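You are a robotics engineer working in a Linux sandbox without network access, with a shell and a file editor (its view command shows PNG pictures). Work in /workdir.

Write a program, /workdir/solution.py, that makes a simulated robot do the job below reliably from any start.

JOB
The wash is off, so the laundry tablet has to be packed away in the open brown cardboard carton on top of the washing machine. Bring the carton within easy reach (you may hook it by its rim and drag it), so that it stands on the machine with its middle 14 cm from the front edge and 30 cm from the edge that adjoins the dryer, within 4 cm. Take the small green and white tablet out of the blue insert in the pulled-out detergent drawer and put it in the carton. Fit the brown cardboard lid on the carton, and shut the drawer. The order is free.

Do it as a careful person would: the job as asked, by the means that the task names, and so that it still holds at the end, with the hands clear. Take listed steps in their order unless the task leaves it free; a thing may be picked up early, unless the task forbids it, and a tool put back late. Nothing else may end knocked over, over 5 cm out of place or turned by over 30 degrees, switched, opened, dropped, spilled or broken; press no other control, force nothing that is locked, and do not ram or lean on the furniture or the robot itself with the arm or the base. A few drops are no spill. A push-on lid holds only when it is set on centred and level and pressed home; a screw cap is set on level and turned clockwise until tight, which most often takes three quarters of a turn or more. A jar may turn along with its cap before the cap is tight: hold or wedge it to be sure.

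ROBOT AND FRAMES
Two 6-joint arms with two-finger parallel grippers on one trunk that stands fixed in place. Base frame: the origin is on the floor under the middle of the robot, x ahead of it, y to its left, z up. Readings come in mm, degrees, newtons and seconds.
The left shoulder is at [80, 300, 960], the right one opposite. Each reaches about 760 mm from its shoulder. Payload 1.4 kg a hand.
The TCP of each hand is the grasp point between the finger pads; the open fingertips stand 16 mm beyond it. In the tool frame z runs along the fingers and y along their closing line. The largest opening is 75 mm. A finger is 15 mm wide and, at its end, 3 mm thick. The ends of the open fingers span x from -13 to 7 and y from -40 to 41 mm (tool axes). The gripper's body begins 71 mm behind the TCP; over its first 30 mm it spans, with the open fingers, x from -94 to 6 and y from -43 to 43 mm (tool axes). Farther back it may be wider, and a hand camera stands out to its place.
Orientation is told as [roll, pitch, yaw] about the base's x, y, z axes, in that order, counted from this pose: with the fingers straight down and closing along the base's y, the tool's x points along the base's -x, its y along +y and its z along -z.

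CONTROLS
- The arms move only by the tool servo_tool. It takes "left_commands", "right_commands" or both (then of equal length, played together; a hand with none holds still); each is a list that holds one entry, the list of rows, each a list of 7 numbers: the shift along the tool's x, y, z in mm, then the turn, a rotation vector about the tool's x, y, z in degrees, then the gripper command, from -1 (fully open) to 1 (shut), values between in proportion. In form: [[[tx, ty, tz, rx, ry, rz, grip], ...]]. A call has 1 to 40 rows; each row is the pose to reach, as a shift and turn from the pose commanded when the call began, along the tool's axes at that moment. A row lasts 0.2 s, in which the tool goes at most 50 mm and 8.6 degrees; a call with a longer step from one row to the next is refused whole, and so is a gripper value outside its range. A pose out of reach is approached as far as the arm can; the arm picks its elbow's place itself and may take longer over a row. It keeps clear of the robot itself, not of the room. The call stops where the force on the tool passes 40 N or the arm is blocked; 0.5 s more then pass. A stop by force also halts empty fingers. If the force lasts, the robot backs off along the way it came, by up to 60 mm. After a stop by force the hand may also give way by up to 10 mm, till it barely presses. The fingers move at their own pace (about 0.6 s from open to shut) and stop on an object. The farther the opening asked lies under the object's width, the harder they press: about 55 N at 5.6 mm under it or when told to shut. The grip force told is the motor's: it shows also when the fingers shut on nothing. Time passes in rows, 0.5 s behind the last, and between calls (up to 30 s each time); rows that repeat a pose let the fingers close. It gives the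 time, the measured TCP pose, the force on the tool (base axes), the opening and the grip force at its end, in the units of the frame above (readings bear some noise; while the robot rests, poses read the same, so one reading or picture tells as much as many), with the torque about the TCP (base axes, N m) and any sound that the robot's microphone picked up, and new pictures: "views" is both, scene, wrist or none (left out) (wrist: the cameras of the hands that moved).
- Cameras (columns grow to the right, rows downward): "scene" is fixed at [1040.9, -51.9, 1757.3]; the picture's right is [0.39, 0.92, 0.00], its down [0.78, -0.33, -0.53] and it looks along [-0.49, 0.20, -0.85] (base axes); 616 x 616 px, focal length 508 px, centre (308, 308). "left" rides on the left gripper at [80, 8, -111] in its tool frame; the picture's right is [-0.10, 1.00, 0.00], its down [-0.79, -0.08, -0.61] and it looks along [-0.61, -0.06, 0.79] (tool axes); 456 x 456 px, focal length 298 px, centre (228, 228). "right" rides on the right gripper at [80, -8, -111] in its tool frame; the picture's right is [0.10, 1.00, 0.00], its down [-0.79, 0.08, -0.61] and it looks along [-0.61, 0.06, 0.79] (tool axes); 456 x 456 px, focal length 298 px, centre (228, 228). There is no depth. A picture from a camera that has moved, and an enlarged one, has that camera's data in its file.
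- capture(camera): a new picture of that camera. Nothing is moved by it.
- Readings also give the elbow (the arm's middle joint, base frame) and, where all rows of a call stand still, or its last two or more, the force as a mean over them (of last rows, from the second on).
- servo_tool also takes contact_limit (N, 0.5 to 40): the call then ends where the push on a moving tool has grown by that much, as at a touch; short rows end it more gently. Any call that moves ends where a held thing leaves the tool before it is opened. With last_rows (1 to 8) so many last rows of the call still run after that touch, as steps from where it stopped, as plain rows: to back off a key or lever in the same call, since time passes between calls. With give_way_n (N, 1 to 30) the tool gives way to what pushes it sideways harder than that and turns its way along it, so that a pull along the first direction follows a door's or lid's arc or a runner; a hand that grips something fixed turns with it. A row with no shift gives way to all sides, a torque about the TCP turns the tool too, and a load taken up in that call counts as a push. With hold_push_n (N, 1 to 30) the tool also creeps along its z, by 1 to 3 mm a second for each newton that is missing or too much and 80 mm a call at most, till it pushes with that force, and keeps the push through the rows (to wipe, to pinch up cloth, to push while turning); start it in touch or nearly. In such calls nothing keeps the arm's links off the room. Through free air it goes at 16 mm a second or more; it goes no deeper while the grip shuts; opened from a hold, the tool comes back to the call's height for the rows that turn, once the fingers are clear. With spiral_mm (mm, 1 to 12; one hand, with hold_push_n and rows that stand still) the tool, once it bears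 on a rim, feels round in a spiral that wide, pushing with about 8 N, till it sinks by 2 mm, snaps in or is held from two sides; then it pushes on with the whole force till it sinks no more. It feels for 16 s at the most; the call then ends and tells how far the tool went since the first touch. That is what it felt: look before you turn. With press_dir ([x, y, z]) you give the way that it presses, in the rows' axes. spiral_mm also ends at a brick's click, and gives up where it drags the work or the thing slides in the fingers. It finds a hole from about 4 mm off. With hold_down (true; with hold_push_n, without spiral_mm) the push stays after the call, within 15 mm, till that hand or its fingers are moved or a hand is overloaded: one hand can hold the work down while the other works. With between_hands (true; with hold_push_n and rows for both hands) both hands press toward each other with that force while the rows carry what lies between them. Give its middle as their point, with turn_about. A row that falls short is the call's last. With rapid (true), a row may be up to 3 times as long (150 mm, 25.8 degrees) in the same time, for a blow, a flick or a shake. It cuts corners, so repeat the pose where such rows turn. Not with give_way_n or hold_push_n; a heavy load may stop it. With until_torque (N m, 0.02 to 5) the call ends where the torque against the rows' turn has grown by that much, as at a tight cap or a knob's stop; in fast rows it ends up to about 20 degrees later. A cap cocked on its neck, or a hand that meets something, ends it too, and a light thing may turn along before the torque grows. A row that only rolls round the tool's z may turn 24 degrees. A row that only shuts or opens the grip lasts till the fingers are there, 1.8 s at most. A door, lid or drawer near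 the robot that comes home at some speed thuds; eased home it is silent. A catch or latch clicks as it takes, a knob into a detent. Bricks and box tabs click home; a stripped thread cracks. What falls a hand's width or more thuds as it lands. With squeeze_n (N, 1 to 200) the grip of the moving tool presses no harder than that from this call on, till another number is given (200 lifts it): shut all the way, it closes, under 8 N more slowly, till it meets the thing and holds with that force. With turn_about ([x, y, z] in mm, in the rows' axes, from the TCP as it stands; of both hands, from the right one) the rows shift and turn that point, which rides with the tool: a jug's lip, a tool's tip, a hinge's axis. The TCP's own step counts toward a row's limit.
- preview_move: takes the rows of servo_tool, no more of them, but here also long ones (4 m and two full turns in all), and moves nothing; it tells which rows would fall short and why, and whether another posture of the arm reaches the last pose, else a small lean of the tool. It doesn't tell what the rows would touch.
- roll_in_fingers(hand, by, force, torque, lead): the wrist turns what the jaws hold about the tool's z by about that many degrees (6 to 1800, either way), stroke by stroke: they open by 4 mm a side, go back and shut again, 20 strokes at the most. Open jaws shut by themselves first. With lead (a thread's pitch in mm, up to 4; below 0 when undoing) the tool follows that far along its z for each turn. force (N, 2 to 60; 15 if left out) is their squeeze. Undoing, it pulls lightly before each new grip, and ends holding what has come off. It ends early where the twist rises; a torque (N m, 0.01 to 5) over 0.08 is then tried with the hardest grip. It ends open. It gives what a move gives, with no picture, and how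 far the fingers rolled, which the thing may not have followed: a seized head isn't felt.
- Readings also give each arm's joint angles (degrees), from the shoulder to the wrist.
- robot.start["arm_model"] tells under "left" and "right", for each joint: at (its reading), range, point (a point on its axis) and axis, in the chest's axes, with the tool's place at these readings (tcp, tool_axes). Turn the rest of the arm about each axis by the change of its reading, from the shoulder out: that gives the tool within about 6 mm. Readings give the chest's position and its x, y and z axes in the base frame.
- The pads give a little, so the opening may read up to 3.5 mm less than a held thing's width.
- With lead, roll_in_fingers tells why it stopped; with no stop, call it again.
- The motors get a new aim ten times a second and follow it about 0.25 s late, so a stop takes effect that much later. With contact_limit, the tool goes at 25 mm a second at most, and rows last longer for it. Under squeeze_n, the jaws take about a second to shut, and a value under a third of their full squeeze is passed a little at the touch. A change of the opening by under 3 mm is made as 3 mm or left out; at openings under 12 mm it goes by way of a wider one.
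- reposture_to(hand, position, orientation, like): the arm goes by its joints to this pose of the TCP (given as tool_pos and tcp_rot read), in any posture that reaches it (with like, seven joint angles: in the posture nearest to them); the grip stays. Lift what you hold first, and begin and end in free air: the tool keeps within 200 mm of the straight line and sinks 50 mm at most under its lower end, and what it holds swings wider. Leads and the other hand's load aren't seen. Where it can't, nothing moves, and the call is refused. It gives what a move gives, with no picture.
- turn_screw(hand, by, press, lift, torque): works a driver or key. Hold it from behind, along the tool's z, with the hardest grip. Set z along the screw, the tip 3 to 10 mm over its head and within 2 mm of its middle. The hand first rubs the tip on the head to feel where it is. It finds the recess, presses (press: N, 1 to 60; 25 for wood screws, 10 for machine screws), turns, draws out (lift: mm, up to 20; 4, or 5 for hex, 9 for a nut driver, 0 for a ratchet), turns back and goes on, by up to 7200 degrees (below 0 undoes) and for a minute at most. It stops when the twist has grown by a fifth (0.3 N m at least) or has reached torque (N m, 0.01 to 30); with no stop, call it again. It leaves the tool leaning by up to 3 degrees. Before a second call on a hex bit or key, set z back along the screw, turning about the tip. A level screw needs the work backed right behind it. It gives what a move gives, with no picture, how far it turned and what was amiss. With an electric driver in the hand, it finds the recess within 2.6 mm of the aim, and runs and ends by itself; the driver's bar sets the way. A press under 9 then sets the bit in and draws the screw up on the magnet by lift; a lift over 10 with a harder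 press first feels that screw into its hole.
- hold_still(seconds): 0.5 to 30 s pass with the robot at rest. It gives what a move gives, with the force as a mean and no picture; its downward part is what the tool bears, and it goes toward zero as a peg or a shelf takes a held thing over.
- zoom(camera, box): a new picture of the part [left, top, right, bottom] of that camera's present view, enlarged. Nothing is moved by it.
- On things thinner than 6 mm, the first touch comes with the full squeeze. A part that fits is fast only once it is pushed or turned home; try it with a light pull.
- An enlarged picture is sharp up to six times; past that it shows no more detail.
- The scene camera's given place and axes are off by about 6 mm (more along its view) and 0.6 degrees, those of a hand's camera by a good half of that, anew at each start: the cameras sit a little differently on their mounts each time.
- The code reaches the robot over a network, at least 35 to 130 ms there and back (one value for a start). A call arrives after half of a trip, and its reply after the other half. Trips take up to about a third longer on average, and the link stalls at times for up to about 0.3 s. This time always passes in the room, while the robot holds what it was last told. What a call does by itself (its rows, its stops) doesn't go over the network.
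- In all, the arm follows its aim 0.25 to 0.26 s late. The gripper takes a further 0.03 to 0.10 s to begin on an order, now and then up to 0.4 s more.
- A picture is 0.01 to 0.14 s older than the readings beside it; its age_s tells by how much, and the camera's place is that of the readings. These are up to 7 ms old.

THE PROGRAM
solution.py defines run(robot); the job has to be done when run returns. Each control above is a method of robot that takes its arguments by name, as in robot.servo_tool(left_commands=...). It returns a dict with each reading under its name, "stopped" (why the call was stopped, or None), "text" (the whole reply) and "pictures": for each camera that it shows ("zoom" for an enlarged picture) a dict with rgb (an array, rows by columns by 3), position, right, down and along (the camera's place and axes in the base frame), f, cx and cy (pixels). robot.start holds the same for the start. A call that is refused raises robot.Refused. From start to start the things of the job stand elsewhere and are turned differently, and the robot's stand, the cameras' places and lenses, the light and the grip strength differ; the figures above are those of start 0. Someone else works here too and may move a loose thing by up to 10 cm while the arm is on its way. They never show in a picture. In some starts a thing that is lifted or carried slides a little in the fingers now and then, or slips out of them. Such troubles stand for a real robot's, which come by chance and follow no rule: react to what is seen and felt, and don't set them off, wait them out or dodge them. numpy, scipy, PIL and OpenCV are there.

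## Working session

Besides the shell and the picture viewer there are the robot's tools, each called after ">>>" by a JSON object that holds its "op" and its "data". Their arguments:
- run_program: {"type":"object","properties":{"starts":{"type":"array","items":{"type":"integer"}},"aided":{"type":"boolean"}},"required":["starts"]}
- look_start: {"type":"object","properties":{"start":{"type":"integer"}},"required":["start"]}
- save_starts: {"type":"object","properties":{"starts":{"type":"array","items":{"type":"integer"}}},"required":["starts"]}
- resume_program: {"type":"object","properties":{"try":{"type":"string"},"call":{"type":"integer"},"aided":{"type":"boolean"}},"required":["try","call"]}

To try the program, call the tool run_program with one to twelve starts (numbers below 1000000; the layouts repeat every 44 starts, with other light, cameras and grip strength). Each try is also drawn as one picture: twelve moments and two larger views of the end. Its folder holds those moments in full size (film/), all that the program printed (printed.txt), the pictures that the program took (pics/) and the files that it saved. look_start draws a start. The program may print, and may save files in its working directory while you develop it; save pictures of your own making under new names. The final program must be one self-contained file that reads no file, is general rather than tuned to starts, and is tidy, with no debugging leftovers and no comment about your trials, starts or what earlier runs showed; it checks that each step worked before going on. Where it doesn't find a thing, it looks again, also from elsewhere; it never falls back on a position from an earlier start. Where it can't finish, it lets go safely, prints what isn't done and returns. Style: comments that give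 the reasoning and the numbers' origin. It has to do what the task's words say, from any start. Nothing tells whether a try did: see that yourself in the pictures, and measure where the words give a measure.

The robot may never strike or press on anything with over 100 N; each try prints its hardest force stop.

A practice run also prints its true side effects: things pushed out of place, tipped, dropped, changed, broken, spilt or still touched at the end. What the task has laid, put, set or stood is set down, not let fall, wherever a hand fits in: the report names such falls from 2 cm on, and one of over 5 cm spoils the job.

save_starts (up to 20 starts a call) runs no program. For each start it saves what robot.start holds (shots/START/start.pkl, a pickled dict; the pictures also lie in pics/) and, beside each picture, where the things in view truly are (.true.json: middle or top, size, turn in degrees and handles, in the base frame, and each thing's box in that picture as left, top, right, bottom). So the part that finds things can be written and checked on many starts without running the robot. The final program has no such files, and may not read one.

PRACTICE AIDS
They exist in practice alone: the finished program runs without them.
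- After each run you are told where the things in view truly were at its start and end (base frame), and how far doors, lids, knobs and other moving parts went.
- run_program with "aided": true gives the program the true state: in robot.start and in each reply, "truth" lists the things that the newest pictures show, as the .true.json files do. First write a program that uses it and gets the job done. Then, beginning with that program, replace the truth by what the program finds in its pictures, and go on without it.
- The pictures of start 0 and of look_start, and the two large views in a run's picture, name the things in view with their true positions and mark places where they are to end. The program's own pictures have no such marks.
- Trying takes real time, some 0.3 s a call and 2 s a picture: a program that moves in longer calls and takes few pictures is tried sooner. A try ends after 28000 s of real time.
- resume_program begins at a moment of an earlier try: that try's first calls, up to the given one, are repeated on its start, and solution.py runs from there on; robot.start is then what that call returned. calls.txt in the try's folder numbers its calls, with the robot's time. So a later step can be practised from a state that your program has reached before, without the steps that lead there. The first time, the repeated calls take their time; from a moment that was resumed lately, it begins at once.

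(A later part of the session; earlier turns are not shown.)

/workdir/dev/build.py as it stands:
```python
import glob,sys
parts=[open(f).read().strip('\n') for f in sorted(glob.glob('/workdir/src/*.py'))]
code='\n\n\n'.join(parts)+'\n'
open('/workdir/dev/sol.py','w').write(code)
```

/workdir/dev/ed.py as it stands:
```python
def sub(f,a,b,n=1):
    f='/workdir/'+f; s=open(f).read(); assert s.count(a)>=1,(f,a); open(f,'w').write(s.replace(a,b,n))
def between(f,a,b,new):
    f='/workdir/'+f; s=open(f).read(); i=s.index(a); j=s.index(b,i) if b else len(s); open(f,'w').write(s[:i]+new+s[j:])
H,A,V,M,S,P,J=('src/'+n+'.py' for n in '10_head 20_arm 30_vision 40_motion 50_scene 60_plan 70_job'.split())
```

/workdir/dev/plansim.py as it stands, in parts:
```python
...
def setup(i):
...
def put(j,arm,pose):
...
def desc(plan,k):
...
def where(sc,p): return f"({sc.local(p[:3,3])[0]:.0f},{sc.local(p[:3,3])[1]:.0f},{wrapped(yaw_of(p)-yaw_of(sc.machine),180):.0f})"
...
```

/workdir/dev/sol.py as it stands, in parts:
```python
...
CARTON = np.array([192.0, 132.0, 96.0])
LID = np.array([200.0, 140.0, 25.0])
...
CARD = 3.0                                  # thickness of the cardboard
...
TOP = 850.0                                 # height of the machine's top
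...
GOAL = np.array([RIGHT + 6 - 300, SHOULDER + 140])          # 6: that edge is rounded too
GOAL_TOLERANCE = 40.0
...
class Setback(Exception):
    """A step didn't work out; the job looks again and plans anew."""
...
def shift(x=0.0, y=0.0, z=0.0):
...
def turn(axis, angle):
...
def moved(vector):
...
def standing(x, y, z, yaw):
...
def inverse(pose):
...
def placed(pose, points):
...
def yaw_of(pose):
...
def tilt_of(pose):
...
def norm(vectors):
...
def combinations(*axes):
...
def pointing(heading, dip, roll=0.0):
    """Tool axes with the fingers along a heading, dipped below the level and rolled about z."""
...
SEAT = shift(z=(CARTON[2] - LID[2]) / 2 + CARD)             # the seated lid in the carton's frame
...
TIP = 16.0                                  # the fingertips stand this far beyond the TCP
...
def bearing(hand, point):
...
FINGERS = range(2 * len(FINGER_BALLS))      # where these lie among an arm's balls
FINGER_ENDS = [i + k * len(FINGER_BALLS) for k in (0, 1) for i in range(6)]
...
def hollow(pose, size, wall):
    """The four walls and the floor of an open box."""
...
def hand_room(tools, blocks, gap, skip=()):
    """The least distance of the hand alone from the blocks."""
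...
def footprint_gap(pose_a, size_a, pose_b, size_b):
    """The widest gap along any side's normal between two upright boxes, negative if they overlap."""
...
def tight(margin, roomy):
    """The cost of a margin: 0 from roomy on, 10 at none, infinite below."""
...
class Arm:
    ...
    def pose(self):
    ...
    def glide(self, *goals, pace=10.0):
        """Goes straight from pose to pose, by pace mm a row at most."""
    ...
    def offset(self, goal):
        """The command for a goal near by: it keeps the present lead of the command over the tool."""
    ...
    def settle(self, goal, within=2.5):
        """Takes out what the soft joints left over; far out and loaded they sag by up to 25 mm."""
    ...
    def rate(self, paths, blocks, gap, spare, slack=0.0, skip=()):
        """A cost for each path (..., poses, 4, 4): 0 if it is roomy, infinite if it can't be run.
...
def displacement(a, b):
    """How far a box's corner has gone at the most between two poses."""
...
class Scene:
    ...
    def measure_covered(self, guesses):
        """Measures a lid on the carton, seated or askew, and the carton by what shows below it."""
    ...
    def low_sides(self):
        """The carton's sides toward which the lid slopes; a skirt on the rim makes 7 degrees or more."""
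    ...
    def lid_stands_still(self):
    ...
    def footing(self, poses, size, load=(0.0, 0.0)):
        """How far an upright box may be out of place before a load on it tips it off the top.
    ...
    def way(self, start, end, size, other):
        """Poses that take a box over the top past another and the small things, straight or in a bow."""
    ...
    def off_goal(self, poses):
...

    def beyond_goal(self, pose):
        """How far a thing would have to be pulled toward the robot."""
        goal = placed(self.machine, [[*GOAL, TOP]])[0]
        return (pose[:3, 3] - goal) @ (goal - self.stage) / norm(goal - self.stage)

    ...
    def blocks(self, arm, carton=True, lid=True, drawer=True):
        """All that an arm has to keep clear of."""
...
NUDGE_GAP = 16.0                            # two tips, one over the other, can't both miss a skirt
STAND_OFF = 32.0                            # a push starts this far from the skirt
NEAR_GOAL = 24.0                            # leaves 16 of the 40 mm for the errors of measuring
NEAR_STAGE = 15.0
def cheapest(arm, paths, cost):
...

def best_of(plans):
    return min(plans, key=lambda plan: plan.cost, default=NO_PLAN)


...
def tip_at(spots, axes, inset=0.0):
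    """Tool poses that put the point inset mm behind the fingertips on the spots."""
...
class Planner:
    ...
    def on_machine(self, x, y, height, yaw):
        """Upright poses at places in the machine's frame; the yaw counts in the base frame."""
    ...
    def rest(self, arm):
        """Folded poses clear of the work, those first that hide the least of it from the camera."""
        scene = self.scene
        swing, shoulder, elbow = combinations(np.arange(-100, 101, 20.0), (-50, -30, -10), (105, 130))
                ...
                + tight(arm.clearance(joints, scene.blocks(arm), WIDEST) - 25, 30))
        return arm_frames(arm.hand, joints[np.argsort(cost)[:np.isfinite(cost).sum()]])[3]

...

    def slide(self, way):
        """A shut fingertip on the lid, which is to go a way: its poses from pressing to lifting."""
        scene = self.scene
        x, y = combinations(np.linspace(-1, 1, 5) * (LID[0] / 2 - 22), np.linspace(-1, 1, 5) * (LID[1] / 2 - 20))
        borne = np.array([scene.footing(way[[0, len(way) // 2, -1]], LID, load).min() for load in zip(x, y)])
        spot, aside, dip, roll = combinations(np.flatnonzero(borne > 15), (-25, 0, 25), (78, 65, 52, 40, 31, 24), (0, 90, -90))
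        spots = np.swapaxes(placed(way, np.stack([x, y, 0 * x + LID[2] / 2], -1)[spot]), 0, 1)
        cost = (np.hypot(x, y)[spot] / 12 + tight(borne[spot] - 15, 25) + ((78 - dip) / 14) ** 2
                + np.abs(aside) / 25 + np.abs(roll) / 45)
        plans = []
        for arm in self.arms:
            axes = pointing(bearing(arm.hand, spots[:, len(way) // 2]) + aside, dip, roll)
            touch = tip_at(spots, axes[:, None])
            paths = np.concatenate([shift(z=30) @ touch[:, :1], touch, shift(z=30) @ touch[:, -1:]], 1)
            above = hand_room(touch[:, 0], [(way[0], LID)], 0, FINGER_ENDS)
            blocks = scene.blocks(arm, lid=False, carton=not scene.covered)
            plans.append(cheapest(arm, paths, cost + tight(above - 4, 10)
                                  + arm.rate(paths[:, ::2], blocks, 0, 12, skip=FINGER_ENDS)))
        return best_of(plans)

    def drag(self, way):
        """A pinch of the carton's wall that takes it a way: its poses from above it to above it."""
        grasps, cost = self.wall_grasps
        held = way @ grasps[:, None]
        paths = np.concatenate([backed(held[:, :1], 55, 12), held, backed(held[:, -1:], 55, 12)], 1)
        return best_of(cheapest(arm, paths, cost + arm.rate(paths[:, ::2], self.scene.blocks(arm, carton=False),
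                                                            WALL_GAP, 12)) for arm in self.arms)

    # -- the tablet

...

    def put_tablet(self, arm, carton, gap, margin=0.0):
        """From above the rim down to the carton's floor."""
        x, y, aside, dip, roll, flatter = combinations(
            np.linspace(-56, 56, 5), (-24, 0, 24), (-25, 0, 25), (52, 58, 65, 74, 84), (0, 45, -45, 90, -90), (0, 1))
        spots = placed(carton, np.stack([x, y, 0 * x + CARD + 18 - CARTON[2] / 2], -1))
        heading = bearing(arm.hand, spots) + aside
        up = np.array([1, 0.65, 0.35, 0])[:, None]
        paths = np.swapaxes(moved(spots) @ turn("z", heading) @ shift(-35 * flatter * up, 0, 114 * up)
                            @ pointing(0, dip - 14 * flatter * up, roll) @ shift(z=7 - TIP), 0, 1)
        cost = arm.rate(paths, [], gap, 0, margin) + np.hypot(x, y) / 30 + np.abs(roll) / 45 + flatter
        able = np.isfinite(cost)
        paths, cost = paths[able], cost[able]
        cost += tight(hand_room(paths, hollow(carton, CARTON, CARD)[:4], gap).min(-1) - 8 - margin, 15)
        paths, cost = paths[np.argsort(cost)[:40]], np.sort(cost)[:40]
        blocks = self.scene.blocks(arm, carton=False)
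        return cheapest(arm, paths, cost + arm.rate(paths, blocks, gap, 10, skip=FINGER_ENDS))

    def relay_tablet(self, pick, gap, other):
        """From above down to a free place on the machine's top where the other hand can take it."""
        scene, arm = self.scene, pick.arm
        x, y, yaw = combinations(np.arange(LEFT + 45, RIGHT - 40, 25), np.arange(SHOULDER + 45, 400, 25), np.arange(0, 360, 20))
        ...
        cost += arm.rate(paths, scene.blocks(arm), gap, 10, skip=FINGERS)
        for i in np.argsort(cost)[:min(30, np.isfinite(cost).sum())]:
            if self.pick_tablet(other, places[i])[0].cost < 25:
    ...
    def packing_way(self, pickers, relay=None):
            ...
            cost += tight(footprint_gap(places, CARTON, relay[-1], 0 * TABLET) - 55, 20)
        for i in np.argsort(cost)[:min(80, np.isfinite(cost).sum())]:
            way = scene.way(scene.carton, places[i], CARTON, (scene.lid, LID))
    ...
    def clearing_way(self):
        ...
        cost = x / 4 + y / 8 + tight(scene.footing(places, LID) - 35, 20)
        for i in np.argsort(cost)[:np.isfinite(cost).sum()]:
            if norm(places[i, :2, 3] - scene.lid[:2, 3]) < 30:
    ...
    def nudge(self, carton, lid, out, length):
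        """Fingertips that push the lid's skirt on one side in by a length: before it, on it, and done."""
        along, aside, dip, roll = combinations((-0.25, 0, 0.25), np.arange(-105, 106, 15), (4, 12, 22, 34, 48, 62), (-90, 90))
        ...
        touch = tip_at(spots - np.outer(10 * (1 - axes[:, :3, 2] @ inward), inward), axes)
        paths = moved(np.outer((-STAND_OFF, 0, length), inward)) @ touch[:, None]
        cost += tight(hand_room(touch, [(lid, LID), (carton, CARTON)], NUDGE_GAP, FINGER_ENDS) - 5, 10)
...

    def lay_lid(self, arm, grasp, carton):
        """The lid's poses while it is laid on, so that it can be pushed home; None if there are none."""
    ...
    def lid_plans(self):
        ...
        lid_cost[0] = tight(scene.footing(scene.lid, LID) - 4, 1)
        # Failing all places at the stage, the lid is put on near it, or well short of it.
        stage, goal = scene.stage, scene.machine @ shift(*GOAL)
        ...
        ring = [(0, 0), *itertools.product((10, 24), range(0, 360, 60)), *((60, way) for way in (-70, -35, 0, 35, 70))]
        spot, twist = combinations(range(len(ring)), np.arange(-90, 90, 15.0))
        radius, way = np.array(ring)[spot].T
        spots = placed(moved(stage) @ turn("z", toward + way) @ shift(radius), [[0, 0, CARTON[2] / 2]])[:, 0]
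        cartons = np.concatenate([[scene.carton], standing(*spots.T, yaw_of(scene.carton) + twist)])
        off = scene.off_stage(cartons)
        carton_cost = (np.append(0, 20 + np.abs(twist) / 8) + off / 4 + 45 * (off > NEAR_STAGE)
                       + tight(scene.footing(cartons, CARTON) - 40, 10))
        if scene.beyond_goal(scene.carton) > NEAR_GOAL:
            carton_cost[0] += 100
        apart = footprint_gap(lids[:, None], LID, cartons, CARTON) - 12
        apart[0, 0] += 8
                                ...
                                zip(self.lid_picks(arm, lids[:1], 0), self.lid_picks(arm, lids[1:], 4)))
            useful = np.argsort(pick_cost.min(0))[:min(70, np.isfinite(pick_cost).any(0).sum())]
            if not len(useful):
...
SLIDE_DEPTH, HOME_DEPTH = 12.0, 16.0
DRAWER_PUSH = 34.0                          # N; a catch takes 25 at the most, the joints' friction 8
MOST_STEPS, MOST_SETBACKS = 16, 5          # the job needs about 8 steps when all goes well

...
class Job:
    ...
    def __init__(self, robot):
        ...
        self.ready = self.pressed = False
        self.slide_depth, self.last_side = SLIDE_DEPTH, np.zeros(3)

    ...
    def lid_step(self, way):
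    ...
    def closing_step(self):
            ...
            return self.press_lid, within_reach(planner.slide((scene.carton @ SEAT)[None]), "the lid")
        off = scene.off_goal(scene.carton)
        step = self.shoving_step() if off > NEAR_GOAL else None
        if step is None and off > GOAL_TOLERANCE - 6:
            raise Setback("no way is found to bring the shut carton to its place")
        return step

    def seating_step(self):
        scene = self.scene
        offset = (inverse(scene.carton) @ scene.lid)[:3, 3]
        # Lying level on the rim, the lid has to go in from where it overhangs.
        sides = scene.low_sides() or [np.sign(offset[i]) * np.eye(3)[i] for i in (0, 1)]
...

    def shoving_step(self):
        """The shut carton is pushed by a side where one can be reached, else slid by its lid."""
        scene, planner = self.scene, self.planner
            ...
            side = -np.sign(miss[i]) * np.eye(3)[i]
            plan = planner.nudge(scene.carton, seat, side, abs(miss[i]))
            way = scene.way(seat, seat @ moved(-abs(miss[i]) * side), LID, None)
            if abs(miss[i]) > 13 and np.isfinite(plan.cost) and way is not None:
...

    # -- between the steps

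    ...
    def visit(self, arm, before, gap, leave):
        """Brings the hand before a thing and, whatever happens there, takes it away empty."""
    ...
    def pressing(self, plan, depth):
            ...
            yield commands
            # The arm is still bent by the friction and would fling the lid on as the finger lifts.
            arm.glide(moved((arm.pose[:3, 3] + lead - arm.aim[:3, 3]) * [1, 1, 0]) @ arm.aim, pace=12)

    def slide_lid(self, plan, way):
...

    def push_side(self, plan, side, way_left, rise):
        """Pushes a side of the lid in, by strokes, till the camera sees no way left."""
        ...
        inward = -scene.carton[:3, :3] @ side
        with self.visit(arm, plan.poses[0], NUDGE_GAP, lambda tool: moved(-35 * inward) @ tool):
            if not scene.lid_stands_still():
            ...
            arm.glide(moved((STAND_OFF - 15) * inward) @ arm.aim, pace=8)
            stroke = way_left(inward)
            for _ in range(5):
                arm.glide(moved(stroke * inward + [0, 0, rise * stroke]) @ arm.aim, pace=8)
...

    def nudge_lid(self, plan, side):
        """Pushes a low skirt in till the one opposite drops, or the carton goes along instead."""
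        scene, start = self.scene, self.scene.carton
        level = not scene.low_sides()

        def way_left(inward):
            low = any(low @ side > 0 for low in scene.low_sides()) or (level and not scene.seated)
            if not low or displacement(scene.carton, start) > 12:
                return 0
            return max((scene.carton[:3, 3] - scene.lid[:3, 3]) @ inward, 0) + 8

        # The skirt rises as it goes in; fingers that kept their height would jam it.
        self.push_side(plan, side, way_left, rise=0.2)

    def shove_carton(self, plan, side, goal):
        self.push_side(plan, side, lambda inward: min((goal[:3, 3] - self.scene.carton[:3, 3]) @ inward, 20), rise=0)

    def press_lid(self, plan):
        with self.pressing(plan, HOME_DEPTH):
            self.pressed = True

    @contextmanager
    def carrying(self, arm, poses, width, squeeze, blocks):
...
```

```bash
cd /workdir/dev; cat > t8.py <<'EOF'
from plansim import *
j=setup(2); sc=j.scene; pl=j.planner
for a in j.arms.values(): put(j,a,pl.rest(a)[0])
L,R=j.arms['left'],j.arms['right']
print(sc.soap and where(sc,sc.soap[0]))
for arm,spots in ((L,[(-27,246),(5,246),(37,246),(69,246),(69,342),(101,342)]),(R,[(-60,170),(-45,170),(-30,170),(-15,170),(0,170),(-30,150),(-15,150),(0,150),(15,150)])):
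  for u,v in spots:
    print(arm.hand,u,v,*[f"{pl.put_tablet(arm,pl.on_machine(np.array([u]),np.array([v]),TOP+48,t)[0],56,4).cost:4.0f}" for t in range(-90,90,10)], '| foot',*[int(sc.footing(pl.on_machine(np.array([u]),np.array([v]),TOP+48,t)[0],CARTON)) for t in (0,45,90,135)])
EOF
OMP_NUM_THREADS=1 python3 t8.py
```

```text
None
left -27 246   10   10  inf  inf  inf  inf  inf  inf  inf  inf  inf  inf  inf   10   10  inf    8  inf | foot 66 66 66 66
left 5 246   11    9  inf  inf  inf  inf  inf  inf  inf  inf   11  inf  inf   11    9  inf    9  inf | foot 66 66 66 66
left 37 246  inf   12  inf  inf  inf  inf  inf  inf  inf  inf  inf  inf  inf  inf   12  inf   12   14 | foot 66 66 66 66
left 69 246  inf  inf  inf  inf  inf  inf  inf  inf  inf  inf  inf  inf  inf  inf  inf  inf  inf  inf | foot 66 66 66 66
left 69 342   27  inf   20  inf  inf  inf  inf  inf  inf  inf  inf  inf  inf  inf  inf   21  inf   26 | foot 66 66 66 66
left 101 342  inf  inf  inf  inf  inf  inf  inf  inf  inf  inf  inf  inf  inf  inf  inf  inf  inf  inf | foot 66 66 66 66
right -60 170  inf  inf  inf  inf   21  inf   21  inf  inf  inf  inf  inf  inf  inf  inf  inf  inf  inf | foot 8 11 0 16
right -45 170  inf  inf  inf  inf  inf  inf  inf  inf  inf  inf  inf  inf  inf  inf  inf  inf  inf  inf | foot 8 16 0 24
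right -30 170  inf  inf  inf  inf  inf  inf  inf  inf  inf  inf  inf  inf  inf  inf  inf  inf  inf  inf | foot 8 24 8 66
right -15 170  inf  inf  inf  inf  inf  inf  inf  inf  inf  inf  inf  inf  inf  inf  inf  inf  inf  inf | foot 8 39 24 66
right 0 170  inf  inf  inf  inf  inf  inf  inf  inf  inf  inf  inf  inf  inf  inf  inf  inf  inf  inf | foot 9 45 64 66
right -30 150  inf  inf  inf  inf  inf  inf  inf  inf  inf  inf  inf  inf  inf  inf  inf  inf  inf  inf | foot 0 16 8 16
right -15 150  inf  inf  inf  inf  inf  inf  inf  inf  inf  inf  inf  inf  inf  inf  inf  inf  inf  inf | foot 0 24 24 24
right 0 150  inf  inf  inf  inf  inf  inf  inf  inf  inf  inf  inf  inf  inf  inf  inf  inf  inf  inf | foot 8 29 48 48
right 15 150  inf  inf  inf  inf  inf  inf  inf  inf  inf  inf  inf  inf  inf  inf  inf  inf  inf  inf | foot 24 38 48 48
```

```bash
cd /workdir/dev; cat > t8.py <<'EOF'
from plansim import *
j=setup(2); sc=j.scene; pl=j.planner
for a in j.arms.values(): put(j,a,pl.rest(a)[0])
L,R=j.arms['left'],j.arms['right']
def put2(self, arm, carton, gap, margin=0.0,verbose=False):
    x, y, aside, dip, roll = combinations(np.linspace(-60, 60, 7), (-26,-13, 0,13, 26), (-30,-15, 0,15, 30), (46,52, 58, 65, 74, 84), (0, 22,-22,45, -45,68,-68, 90, -90))
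    spots = placed(carton, np.stack([x, y, 0 * x + CARD + 18 - CARTON[2] / 2], -1))
    heading = bearing(arm.hand, spots) + aside
    walls=hollow(carton, CARTON, CARD)[:4]
    ends=moved(spots) @ turn("z", heading)@pointing(0,dip,roll)@shift(z=7-TIP)
    ok=np.isfinite(arm.rate(ends[:,None],[],gap,0,margin)); n0=ok.sum()
    ok[ok]=hand_room(ends[ok],walls,gap)>8+margin
    n1=ok.sum()
    i,back,flatter=combinations(np.flatnonzero(ok),(0,25,50),(0,12,24,36))
    if not len(i): return np.inf,n0,n1
    up = np.array([1, 0.75,0.5, 0.25, 0])[:, None]
    paths = np.swapaxes(moved(spots[i]) @ turn("z", heading[i]) @ shift(-back * up, 0, 114 * up)
                        @ pointing(0, dip[i] - flatter * up, roll[i]) @ shift(z=7 - TIP), 0, 1)
    cost = arm.rate(paths, [], gap, 0, margin) + np.hypot(x, y)[i] / 30 + np.abs(roll[i]) / 45 + flatter/14
    able = np.isfinite(cost)
    paths, cost = paths[able], cost[able]
    if not len(cost): return np.inf,n0,n1
    cost += tight(hand_room(paths, walls, gap).min(-1) - 8 - margin, 15)
    return cost.min(),n0,n1
t0=time.time()
for arm,spots in ((L,[(-27,246),(37,246),(69,246),(101,246),(133,246),(101,342)]),(R,[(-45,170),(-15,170),(15,170),(45,170),(15,200)])):
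  for u,v in spots:
    rs=[put2(pl,arm,pl.on_machine(np.array([u]),np.array([v]),TOP+48,t)[0],56,4) for t in range(-90,90,15)]
    print(arm.hand,u,v,*[f"{r[0]:3.0f}/{r[2]:<3d}" for r in rs])
print(time.time()-t0)
EOF
OMP_NUM_THREADS=1 python3 t8.py
```

```text
left -27 246   5/28    5/20    9/9   inf/0   inf/0   inf/0   inf/0    10/2     6/10    5/19    5/26    5/27 
left 37 246   5/28    6/20    9/9    11/2   inf/0   inf/0   inf/0    10/1     8/8     7/18    5/30    5/29 
left 69 246   9/17   10/10   10/6    15/1   inf/0   inf/0   inf/0    12/1    11/3    10/7    10/14    9/13 
left 101 246  20/1    18/1   inf/0   inf/0   inf/0   inf/0   inf/0   inf/0   inf/0    18/1    20/1   inf/0  
left 133 246 inf/0   inf/0   inf/0   inf/0   inf/0   inf/0   inf/0   inf/0   inf/0   inf/0   inf/0   inf/0  
left 101 342  14/3    10/5    10/4    12/2    21/1   inf/0   inf/0   inf/0    12/1    11/3    11/3    15/2  
right -45 170  10/5     8/9     9/16    9/20    8/13   10/10   10/8   inf/1   inf/0   inf/0   inf/0    10/4  
right -15 170  10/4    11/3    15/2    16/3    11/3    10/2    12/1    13/1   inf/0   inf/0    13/2    12/2  
right 15 170 inf/0   inf/0   inf/0   inf/0   inf/0   inf/0   inf/0   inf/0   inf/0   inf/0   inf/0   inf/0  
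right 45 170 inf/0   inf/0   inf/0   inf/0   inf/0   inf/0   inf/0   inf/0   inf/0   inf/0   inf/0   inf/0  
right 15 200 inf/0   inf/0   inf/0   inf/0   inf/0   inf/0   inf/0   inf/0   inf/0   inf/0   inf/0   inf/0  
2.097961664199829
```

```bash
cd /workdir/dev; cat > e1.py <<'EOF'
from ed import *
between(P,"    def put_tablet(","    def relay_tablet(",'''    def put_tablet(self, arm, carton, gap, margin=0.0):
        """From above the rim down to the carton's floor.  Far out the hand has to come in flatter."""
        walls = hollow(carton, CARTON, CARD)[:4]
        x, y, aside, dip, roll = combinations(np.linspace(-60, 60, 7), np.linspace(-26, 26, 5), np.linspace(-30, 30, 5),
                                              (46, 52, 58, 65, 74, 84), np.linspace(-90, 90, 9))
        spots = placed(carton, np.stack([x, y, 0 * x + CARD + 18 - CARTON[2] / 2], -1))
        frames = moved(spots) @ turn("z", bearing(arm.hand, spots) + aside)
        ends = frames @ pointing(0, dip, roll) @ shift(z=7 - TIP)
        cost = arm.rate(ends[:, None], [], gap, 0, margin) + np.hypot(x, y) / 30 + np.abs(roll) / 45
        able = np.isfinite(cost)
        cost[able] += tight(hand_room(ends[able], walls, gap) - 8 - margin, 15)
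        i, back, flatter = combinations(cheapest_few(cost, 40), (0, 25, 50), (0, 12, 24, 36))
        up = np.linspace(1, 0, 5)[:, None]
        paths = np.swapaxes(frames[i] @ shift(-back * up, 0, 114 * up) @ pointing(0, dip[i] - flatter * up, roll[i])
                            @ shift(z=7 - TIP), 0, 1)
        cost = (cost[i] / 2 + flatter / 14 + tight(hand_room(paths, walls, gap).min(-1) - 8 - margin, 15)
                + arm.rate(paths, self.scene.blocks(arm, carton=False), gap, 10, margin, FINGER_ENDS))
        return cheapest(arm, paths, cost)

''')
sub(P,'''def best_of(plans):''','''def cheapest_few(cost, most=None):
    """The places of the finite costs, the cheapest first."""
    return np.argsort(cost)[:np.isfinite(cost).sum()][:most]


def best_of(plans):''')
sub(P,"joints[np.argsort(cost)[:np.isfinite(cost).sum()]]","joints[cheapest_few(cost)]")
sub(P,"np.argsort(cost)[:min(30, np.isfinite(cost).sum())]","cheapest_few(cost, 30)")
sub(P,"np.argsort(cost)[:min(80, np.isfinite(cost).sum())]","cheapest_few(cost, 200)")
sub(P,"np.argsort(cost)[:np.isfinite(cost).sum()]:","cheapest_few(cost):")
sub(P,"np.argsort(pick_cost.min(0))[:min(70, np.isfinite(pick_cost).any(0).sum())]","cheapest_few(pick_cost.min(0), 70)")
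between(P,"        # Failing all places at the stage","        spot, twist = combinations(range(len(ring))",'''        # Failing all places at the stage, the lid is put on elsewhere and the shut carton moved.
        stage = scene.stage
        ring = [(0, 0), *itertools.product((11, 28, 56), range(0, 360, 60))]
''')
sub(P,"turn(\"z\", toward + way)","turn(\"z\", yaw_of(scene.machine) + way)")
between(P,"        carton_cost = (np.append(0, 20","        apart = footprint_gap(lids[:, None]",'''        carton_cost = (np.append(0, 20 + np.abs(twist) / 8) + off / 4 + 45 * (off > NEAR_STAGE)
                       + np.maximum(scene.beyond_goal(cartons), 0) + tight(scene.footing(cartons, CARTON) - 40, 10))
''')
sub(S,'''    def beyond_goal(self, pose):''','''    def beyond_goal(self, poses):''')
sub(S,"return (pose[:3, 3] - goal) @","return (poses[..., :3, 3] - goal) @")
# hook
sub(P,'''        """Fingertips that push the lid's skirt on one side in by a length: before it, on it, and done."""''',
'''        """Fingertips that push the lid's skirt on one side in by a length: clear of it, close, and done."""''')
sub(P,"np.outer((-STAND_OFF, 0, length), inward)","np.outer((-2 * STAND_OFF, -STAND_OFF, length), inward)")
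sub(P,"STAND_OFF = 32.0                            # a push starts this far from the skirt",
"STAND_OFF = 16.0                            # the fingertips may truly be this far ahead of their reading")
sub(P,'''    def lay_lid(self, arm, grasp, carton):''','''    def hook(self, out, length):
        """Fingers that reach over the shut carton and draw it in by one side; poses as for a nudge."""
        scene = self.scene
        seat, inward = scene.carton @ SEAT, -scene.carton[:3, :3] @ out
        beyond, along, aside, dip, roll = combinations((8, 14, 22, 32), (-0.3, 0, 0.3), (-30, 0, 30),
                                                       np.arange(38, 90, 8), np.linspace(-90, 90, 5))
        spots = placed(seat, (out + along[:, None] * np.cross([0, 0, 1], out)) * LID / 2 + np.outer(beyond, out) - [0, 0, 10])
        plans = []
        for arm in self.arms:
            touch = tip_at(spots, pointing(bearing(arm.hand, spots) + aside, dip, roll))
            paths = moved(np.outer((-STAND_OFF, -STAND_OFF, length), inward) + np.outer((45, 0, 0), [0, 0, 1])) @ touch[:, None]
            room = [hand_room(touch, [(seat, LID), (scene.carton, CARTON)], NUDGE_GAP, skip) for skip in ((), FINGERS)]
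            cost = 8 + beyond / 2 + 40 * along ** 2 + tight(room[0], 1) + tight(room[1] - 8, 10)
            paths, cost = paths[np.isfinite(cost)], cost[np.isfinite(cost)]
            plans.append(cheapest(arm, paths, cost + arm.rate(paths, scene.blocks(arm, carton=False, lid=False), NUDGE_GAP, 14)))
        return best_of(plans)

    def lay_lid(self, arm, grasp, carton):''')
between(J,"        with self.visit(arm, plan.poses[0], NUDGE_GAP","            stroke = way_left(inward)\n",'''        clear, close, _ = plan.poses
        with self.visit(arm, clear, NUDGE_GAP, lambda tool: moved(clear[:3, 3] - close[:3, 3] - 18 * inward) @ tool):
            if not scene.lid_stands_still():
                raise Setback("the lid has been moved")
            arm.settle(clear)
            arm.glide(arm.offset(close), pace=8)
''')
sub(J,"            plan = planner.nudge(scene.carton, seat, side, abs(miss[i]))\n",
"            plan = best_of([planner.nudge(scene.carton, seat, side, abs(miss[i])), planner.hook(side, abs(miss[i]))])\n")
sub(J,'''"""The shut carton is pushed by a side where one can be reached, else slid by its lid."""''','''"""The shut carton is pushed or hooked by a side where one can be reached, else slid by its lid."""''')
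EOF
python3 e1.py && python3 build.py && OMP_NUM_THREADS=1 timeout 570 python3 plansim.py '[2,26,13,41,21,27,29]' | sed -E 's/ q\[[^]]*\]//g'
cat > t9.py <<'EOF'
from plansim import *
for i in (27,1,0,18,2,5):
    j=setup(i); sc=j.scene; pl=j.planner; sc.packed=True; sc.drawer_out=0
    for a in j.arms.values(): put(j,a,pl.rest(a)[0])
    away=(placed(sc.machine,[[*GOAL,TOP]])[0]-sc.stage)/14
    out=[]
    for t in range(0,180,30):
        sc.carton=standing(*(sc.stage+50*away+[0,0,48]),t); sc.lid=sc.carton@SEAT
        s=j.shoving_step()
        out.append('-' if s is None else f"{s[0].__name__[:5]}:{desc(s[1],1)}")
    print(i,' | '.join(out))
EOF
OMP_NUM_THREADS=1 python3 t9.py | sed -E 's/ q\[[^]]*\]//g'
```

```text
2 3s carton(221,357,-37) lid(-35,415,-75) M[ 554. -108.] | drag 11 (-27,177,-67) l c4 dip33 | pick w28+20 r c7 dip64 put r c8 dip52 | drawer r c7 dip30 v0.85 | drag 11 (165,241,-64) l c2 dip39 | slide 11 (-57,370,-75) l c0 dip78 | LID r c3 dip3 off 16 G[31. 67.] fit0 N0/26/1/inf
26 3s carton(201,410,-3) lid(-23,469,71) M[ 554. -108.] | drag 11 (-27,177,-33) l c2 dip33 | pick w28+20 r c7 dip64 put r c7 dip52 | drawer r c8 dip30 v0.87 | drag 11 (165,241,-49) l c2 dip39 | slide 11 (-57,250,71) l c0 dip78 | LID r c8 dip12 off 14 G[-59.  67.] fit0 N0/inf/0/inf
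13 3s carton(254,316,20) lid(5,286,46) M[ 504. -108.] | drag 6 (202,416,-10) l c2 dip33 | drag 11 (101,466,-39) l c2 dip45 | pick w40+20 l c17 dip52 put l c5 dip58 | drawer r c6 dip30 v0.87 | slide 11 (-57,370,46) l c0 dip78 | drag 11 (165,242,5) l c3 dip33 | LID r c4 dip12 off 9 G[-97.   0.] fit1 N0/2/2/inf
41 3s carton(230,422,83) lid(19,373,82) M[ 504. -108.] | drag 11 (101,178,23) l c2 dip33 | pick w40+20 l c17 dip52 put l c7 dip52 | drawer r c6 dip30 v0.87 | slide 11 (-57,400,82) l c0 dip78 | drag 11 (165,242,26) l c2 dip45 | LID r c9 dip12 off 11 G[ 97. -56.] fit1 N0/9/0/inf
21 2s carton(354,466,88) lid(78,343,-60) M[468. 315.] | drag 11 (261,367,-62) l c2 dip33 | pick w40+20 l c9 dip88 put l c4 dip58 | drawer r c12 dip0 v0.77 | slide 11 (-10,154,-60) l c0 dip78 | drag 11 (179,215,-34) l c1 dip57 | drag 11 (171,230,-31) l c1 dip69 | LID l c24 dip12 off 9 G[ 87. -67.] fit10 N4/inf/2/11
27 1s carton(191,404,72) lid(-21,338,81) M[468. 315.] | pick w40+20 l c9 dip88 put l c3 dip58 | drawer r c12 dip0 v0.77 | slide 11 (50,124,81) l c3 dip78 | drag 11 (221,239,-63) l c2 dip45 | LID l c117 dip12 off 44 G[ 86. -67.] fit5 N0/14/3/inf
29 1s carton(252,467,68) lid(31,434,-77) M[468. 315.] | pick w40+20 l c9 dip88 put l c7 dip52 | drawer r c12 dip0 v0.77 | slide 11 (-10,144,-77) l c0 dip78 | drag 11 (179,215,-37) l c9 dip21 | LID l c76 dip12 off 24 G[-88.  67.] fit5 N3/inf/1/12
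27 shove:l c27 dip38 | slide:l c3 dip65 | slide:l c3 dip65 | shove:l c25 dip38 | slide:l c3 dip65 | slide:l c3 dip65
1 slide:l c6 dip52 | shove:r c22 dip4 | shove:l c33 dip38 | slide:l c6 dip52 | slide:l c6 dip52 | shove:l c12 dip4
0 slide:l c5 dip52 | shove:r c8 dip4 | slide:l c5 dip52 | slide:l c5 dip52 | shove:r c5 dip4 | slide:l c5 dip52
18 slide:l c4 dip52 | shove:l c10 dip12 | slide:l c4 dip52 | slide:l c4 dip52 | shove:l c10 dip12 | shove:l c28 dip38
2 slide:l c18 dip24 | slide:l c17 dip40 | slide:l c18 dip24 | slide:l c18 dip24 | slide:l c18 dip40 | slide:l c18 dip40
5 slide:r c5 dip52 | shove:r c16 dip4 | slide:r c5 dip52 | slide:r c5 dip52 | slide:r c5 dip52 | slide:r c5 dip52
```

```bash
cd /workdir/dev; cat > e1.py <<'EOF'
from ed import *
between(P,"    def hook(self, out, length):","    def lay_lid(","")
between(P,"    def slide(self, way):","    def drag(self, way):",'''    def slide(self, way):
        """A shut fingertip on the lid, which is to go a way: its poses from pressing to lifting."""
        scene = self.scene
        x, y = combinations(np.linspace(-1, 1, 5) * (LID[0] / 2 - 22), np.linspace(-1, 1, 5) * (LID[1] / 2 - 20))
        borne = np.array([scene.footing(way[[0, len(way) // 2, -1]], LID, load).min() for load in zip(x, y)])
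        spots, cost = np.stack([x, y, 0 * x + LID[2] / 2], -1), np.hypot(x, y) / 12 + tight(borne - 15, 25)
        if scene.covered and len(way) > 1:
            # Friction alone hardly moves the shut carton, so the tip had best hang over its trailing edge.
            back = (inverse(way[-1]) @ way[0])[:3, 3] * [1, 1, 0]
            rays = placed(turn("z", np.arange(-30, 31, 10)), [back / norm(back)])[:, 0]
            reach = np.abs(rays / (LID / 2 + 13))
            square = np.abs(back / norm(back))[np.argmax(reach, -1)]
            spots = np.vstack([spots, rays / reach.max(-1)[:, None] + [0, 0, LID[2] / 2 - 5]])
            cost = np.append(cost + 30, np.abs(np.arange(-30, 31, 10)) / 4 + tight(square - 0.6, 0.4))
        spot, aside, dip, roll = combinations(cheapest_few(cost), (-25, 0, 25), (78, 65, 52, 40, 31, 24), (0, 90, -90))
        spots = np.swapaxes(placed(way, spots[spot]), 0, 1)
        cost = cost[spot] + ((78 - dip) / 14) ** 2 + np.abs(aside) / 25 + np.abs(roll) / 45
        plans = []
        for arm in self.arms:
            axes = pointing(bearing(arm.hand, spots[:, len(way) // 2]) + aside, dip, roll)
            touch = tip_at(spots, axes[:, None])
            paths = np.concatenate([shift(z=30) @ touch[:, :1], touch, shift(z=30) @ touch[:, -1:]], 1)
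            above = hand_room(touch[:, 0], [(way[0], LID)], 0, FINGER_ENDS)
            blocks = scene.blocks(arm, lid=False, carton=not scene.covered)
            plans.append(cheapest(arm, paths, cost + tight(above - 3, 10)
                                  + arm.rate(paths[:, ::2], blocks, 0, 12, skip=FINGER_ENDS)))
        return best_of(plans)

''')
between(J,"    def shoving_step(self):","    # -- between the steps","")
sub(J,'''        off = scene.off_goal(scene.carton)
        step = self.shoving_step() if off > NEAR_GOAL else None
        if step is None and off > GOAL_TOLERANCE - 6:
''','''        off = scene.off_goal(scene.carton)
        # Once it has been moved shut, the carton is left alone wherever it is surely good enough.
        if off < (GOOD_ENOUGH if self.shoves else NEAR_GOAL):
            return None
        self.shoves += 1
        seat = scene.carton @ SEAT
        goal = planner.on_machine(*GOAL[:, None], seat[2, 3], yaw_of(seat))[0]
        step = self.lid_step(scene.way(seat, goal, LID, None)) if self.shoves <= MOST_SHOVES else None
        if step is None and off > GOOD_ENOUGH:
''')
sub(J,"self.slide_depth, self.last_side = SLIDE_DEPTH, np.zeros(3)","self.slide_depth, self.shoves, self.last_side = SLIDE_DEPTH, 0, np.zeros(3)")
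sub(J,"MOST_STEPS, MOST_SETBACKS = 16, 5 ","MOST_STEPS, MOST_SETBACKS, MOST_SHOVES = 30, 8, 6 ")
sub(P,"NEAR_GOAL = 24.0                            # leaves 16 of the 40 mm for the errors of measuring","NEAR_GOAL, GOOD_ENOUGH = 25.0, 32.0         # the rest of the 40 mm is for the errors of measuring")
between(J,"    def push_side(self","    def press_lid(",'''    def nudge_lid(self, plan, side):
        """Pushes a low skirt in, by strokes, till the one opposite drops or the carton goes along instead."""
        arm, scene = plan.arm, self.scene
        start, level = scene.carton, not scene.low_sides()
        inward = -start[:3, :3] @ side
        clear, close, _ = plan.poses
        with self.visit(arm, clear, NUDGE_GAP, lambda tool: moved(-35 * inward) @ tool):
            if not scene.lid_stands_still():
                raise Setback("the lid has been moved")
            arm.settle(clear)
            arm.glide(arm.offset(close), pace=8)
            for _ in range(5):
                # The skirt rises as it goes in; fingers that kept their height would jam it.
                stroke = max((scene.carton[:3, 3] - scene.lid[:3, 3]) @ inward, 0) + 8
                arm.glide(moved(stroke * (inward + [0, 0, 0.2])) @ arm.aim, pace=8)
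                if not scene.measure_covered([scene.carton]) or scene.seated or displacement(scene.carton, start) > 12:
                    break
                print("stroke", round(stroke), (inverse(scene.carton) @ scene.lid)[:3, 3].round(), round(tilt_of(scene.lid), 1))
                if not level and not any(low @ side > 0 for low in scene.low_sides()):
                    break

''')
sub(J,'''            # The arm is still bent by the friction and would fling the lid on as the finger lifts.
            arm.glide(moved((arm.pose[:3, 3] + lead - arm.aim[:3, 3]) * [1, 1, 0]) @ arm.aim, pace=12)
''','''            # The arm is still bent by the friction and would fling the lid on as the finger lifts.
            arm.glide(moved((arm.pose[:3, 3] + lead - arm.aim[:3, 3]) * [1, 1, 0]) @ arm.aim, pace=12)
''')
EOF
python3 e1.py && python3 build.py && cat > t9.py <<'EOF'
from plansim import *
for i in (27,1,0,18,2,5):
    j=setup(i); sc=j.scene; pl=j.planner; sc.packed=True; sc.drawer_out=0; j.pressed=True
    for a in j.arms.values(): put(j,a,pl.rest(a)[0])
    away=(placed(sc.machine,[[*GOAL,TOP]])[0]-sc.stage)/14
    out=[]
    for t in range(0,180,30):
        sc.carton=standing(*(sc.stage+50*away+[0,0,48]),t); sc.lid=sc.carton@SEAT; j.shoves=0
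        s=j.closing_step()
        out.append('-' if s is None else f"{(inverse(sc.lid)@s[1].poses[1]@shift(z=TIP))[:2,3].round()}:{desc(s[1],1)}")
    print(i,' | '.join(out))
EOF
OMP_NUM_THREADS=1 python3 t9.py | sed -E 's/ q\[[^]]*\]//g'
```

```text
27 [113.  66.]:l c16 dip40 | [113.  20.]:l c10 dip52 | [113. -41.]:l c10 dip40 | [ 70. -83.]:l c10 dip52 | [ 15. -83.]:l c5 dip52 | [-30. -83.]:l c6 dip52
1 [113. -14.]:l c32 dip31 | [113. -14.]:l c34 dip31 | [-10. -83.]:l c22 dip40 | [-10. -83.]:l c23 dip31 | [-10. -83.]:l c24 dip40 | [-113.   14.]:l c32 dip31
0 [113. -26.]:l c15 dip40 | [ 63. -83.]:l c19 dip40 | [ 25. -83.]:l c10 dip40 | [-19. -83.]:l c10 dip40 | [-54. -83.]:l c17 dip40 | [-113.  -14.]:l c16 dip40
18 [113.  17.]:l c11 dip40 | [113. -23.]:l c14 dip40 | [ 66. -83.]:l c13 dip40 | [ 13. -83.]:l c10 dip40 | [-32. -83.]:l c10 dip40 | [-113.  -38.]:l c19 dip40
2 [-39.   0.]:l c48 dip24 | [-39.  25.]:l c47 dip40 | [ 0. 25.]:l c48 dip31 | [-0. 25.]:l c47 dip31 | [39. 25.]:l c48 dip40 | [39. 25.]:l c48 dip40
5 [113.   8.]:r c31 dip31 | [113.   8.]:r c32 dip31 | [  6. -83.]:r c23 dip40 | [ -8. -83.]:r c23 dip40 | [  6. -83.]:r c22 dip40 | [-113.   -8.]:r c33 dip31
```

>>> {"op": "resume_program", "data": {"try": "015_start1", "call": 165, "aided": true}}

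```text
start 1: the program ran to its end; ended at 292 s after 53 calls; force stops 0; side effects: none; picture: runs/017_start1/film.png
truly, at the start (base frame, mm): keepsake box middle [743.0, 327.0, 898.0], turned 96.0 degrees; washing machine top top [640.0, 310.0, 850.0], turned -90.0 degrees; laundry tablet middle [454.0, -8.0, 754.0], turned -90.0 degrees; keepsake box lid middle [467.0, 380.0, 862.0], turned -34.0 degrees; washing machine detergent drawer middle [454.0, -33.0, 763.0], slid to 170.0 (shut 0.0, open 170.0); detergent insert middle [454.0, -8.0, 766.0], turned 0.0 degrees; washing machine programme dial middle [632.0, 69.0, 779.0], turned to 0.0 degrees (shut 0.0, open 300.0)
truly, at the end (base frame, mm): keepsake box middle [634.0, 234.0, 898.0], turned 116.0 degrees; keepsake box lid middle [632.0, 235.0, 936.0], turned -64.0 degrees; washing machine detergent drawer middle [454.0, 137.0, 763.0], slid to -0.0 (shut 0.0, open 170.0)
truly, parts that move: washing machine detergent drawer slides from 0 (shut) to 170 (open) mm: 170 at the start, -0 to 170 on the way, -0 at the end; washing machine programme dial turns from 0 (shut) to 300 (open) degrees: 0 at the start, 0 to 0 on the way, 0 at the end; washing machine start key slides from 0 (shut) to 2 (open) mm: -0 at the start, -0 to -0 on the way, -0 at the end; washing machine power key slides from 0 (shut) to 2 (open) mm: -0 at the start, -0 to -0 on the way, -0 at the end
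state 0.8 /workdir/runs/015_start1/states.pkl (227.8, 273.5, 300.0, 1089.3, 305.1, -299.5, 1017.9)
[2] C(239,216,-59) L(239,217,-59) carton[-0.9, 0.8, 0.0, -0.4] lid[-0.7, 1.6, -4.4, -0.3] -> slide_lid left c38 dip52 to (179,238,-59) 0s
[17] C(237,217,-58) L(235,218,-58) carton[-0.8, 0.5, 0.0, -0.0] lid[-0.6, 1.9, -4.4, 0.1] -> slide_lid left c38 dip52 to (179,238,-58) 0s
[32] C(232,219,-58) L(230,220,-58) carton[-1.0, 1.0, 0.0, -0.5] lid[-1.0, 2.0, -4.3, -0.3] -> slide_lid left c37 dip31 to (179,238,-58) 0s
[53] C(181,243,-65) L(179,244,-64) carton[-1.1, 1.3, 0.0, -0.7] lid[-1.1, 1.7, -4.2, -0.4] -> None  0s
Done.
```

```bash
cd /workdir/dev; cat > e1.py <<'EOF'
from ed import *
sub(P,"np.append(cost + 30,","np.append(cost + 100,")
EOF
python3 e1.py && python3 build.py
```

```text
(no output)
```

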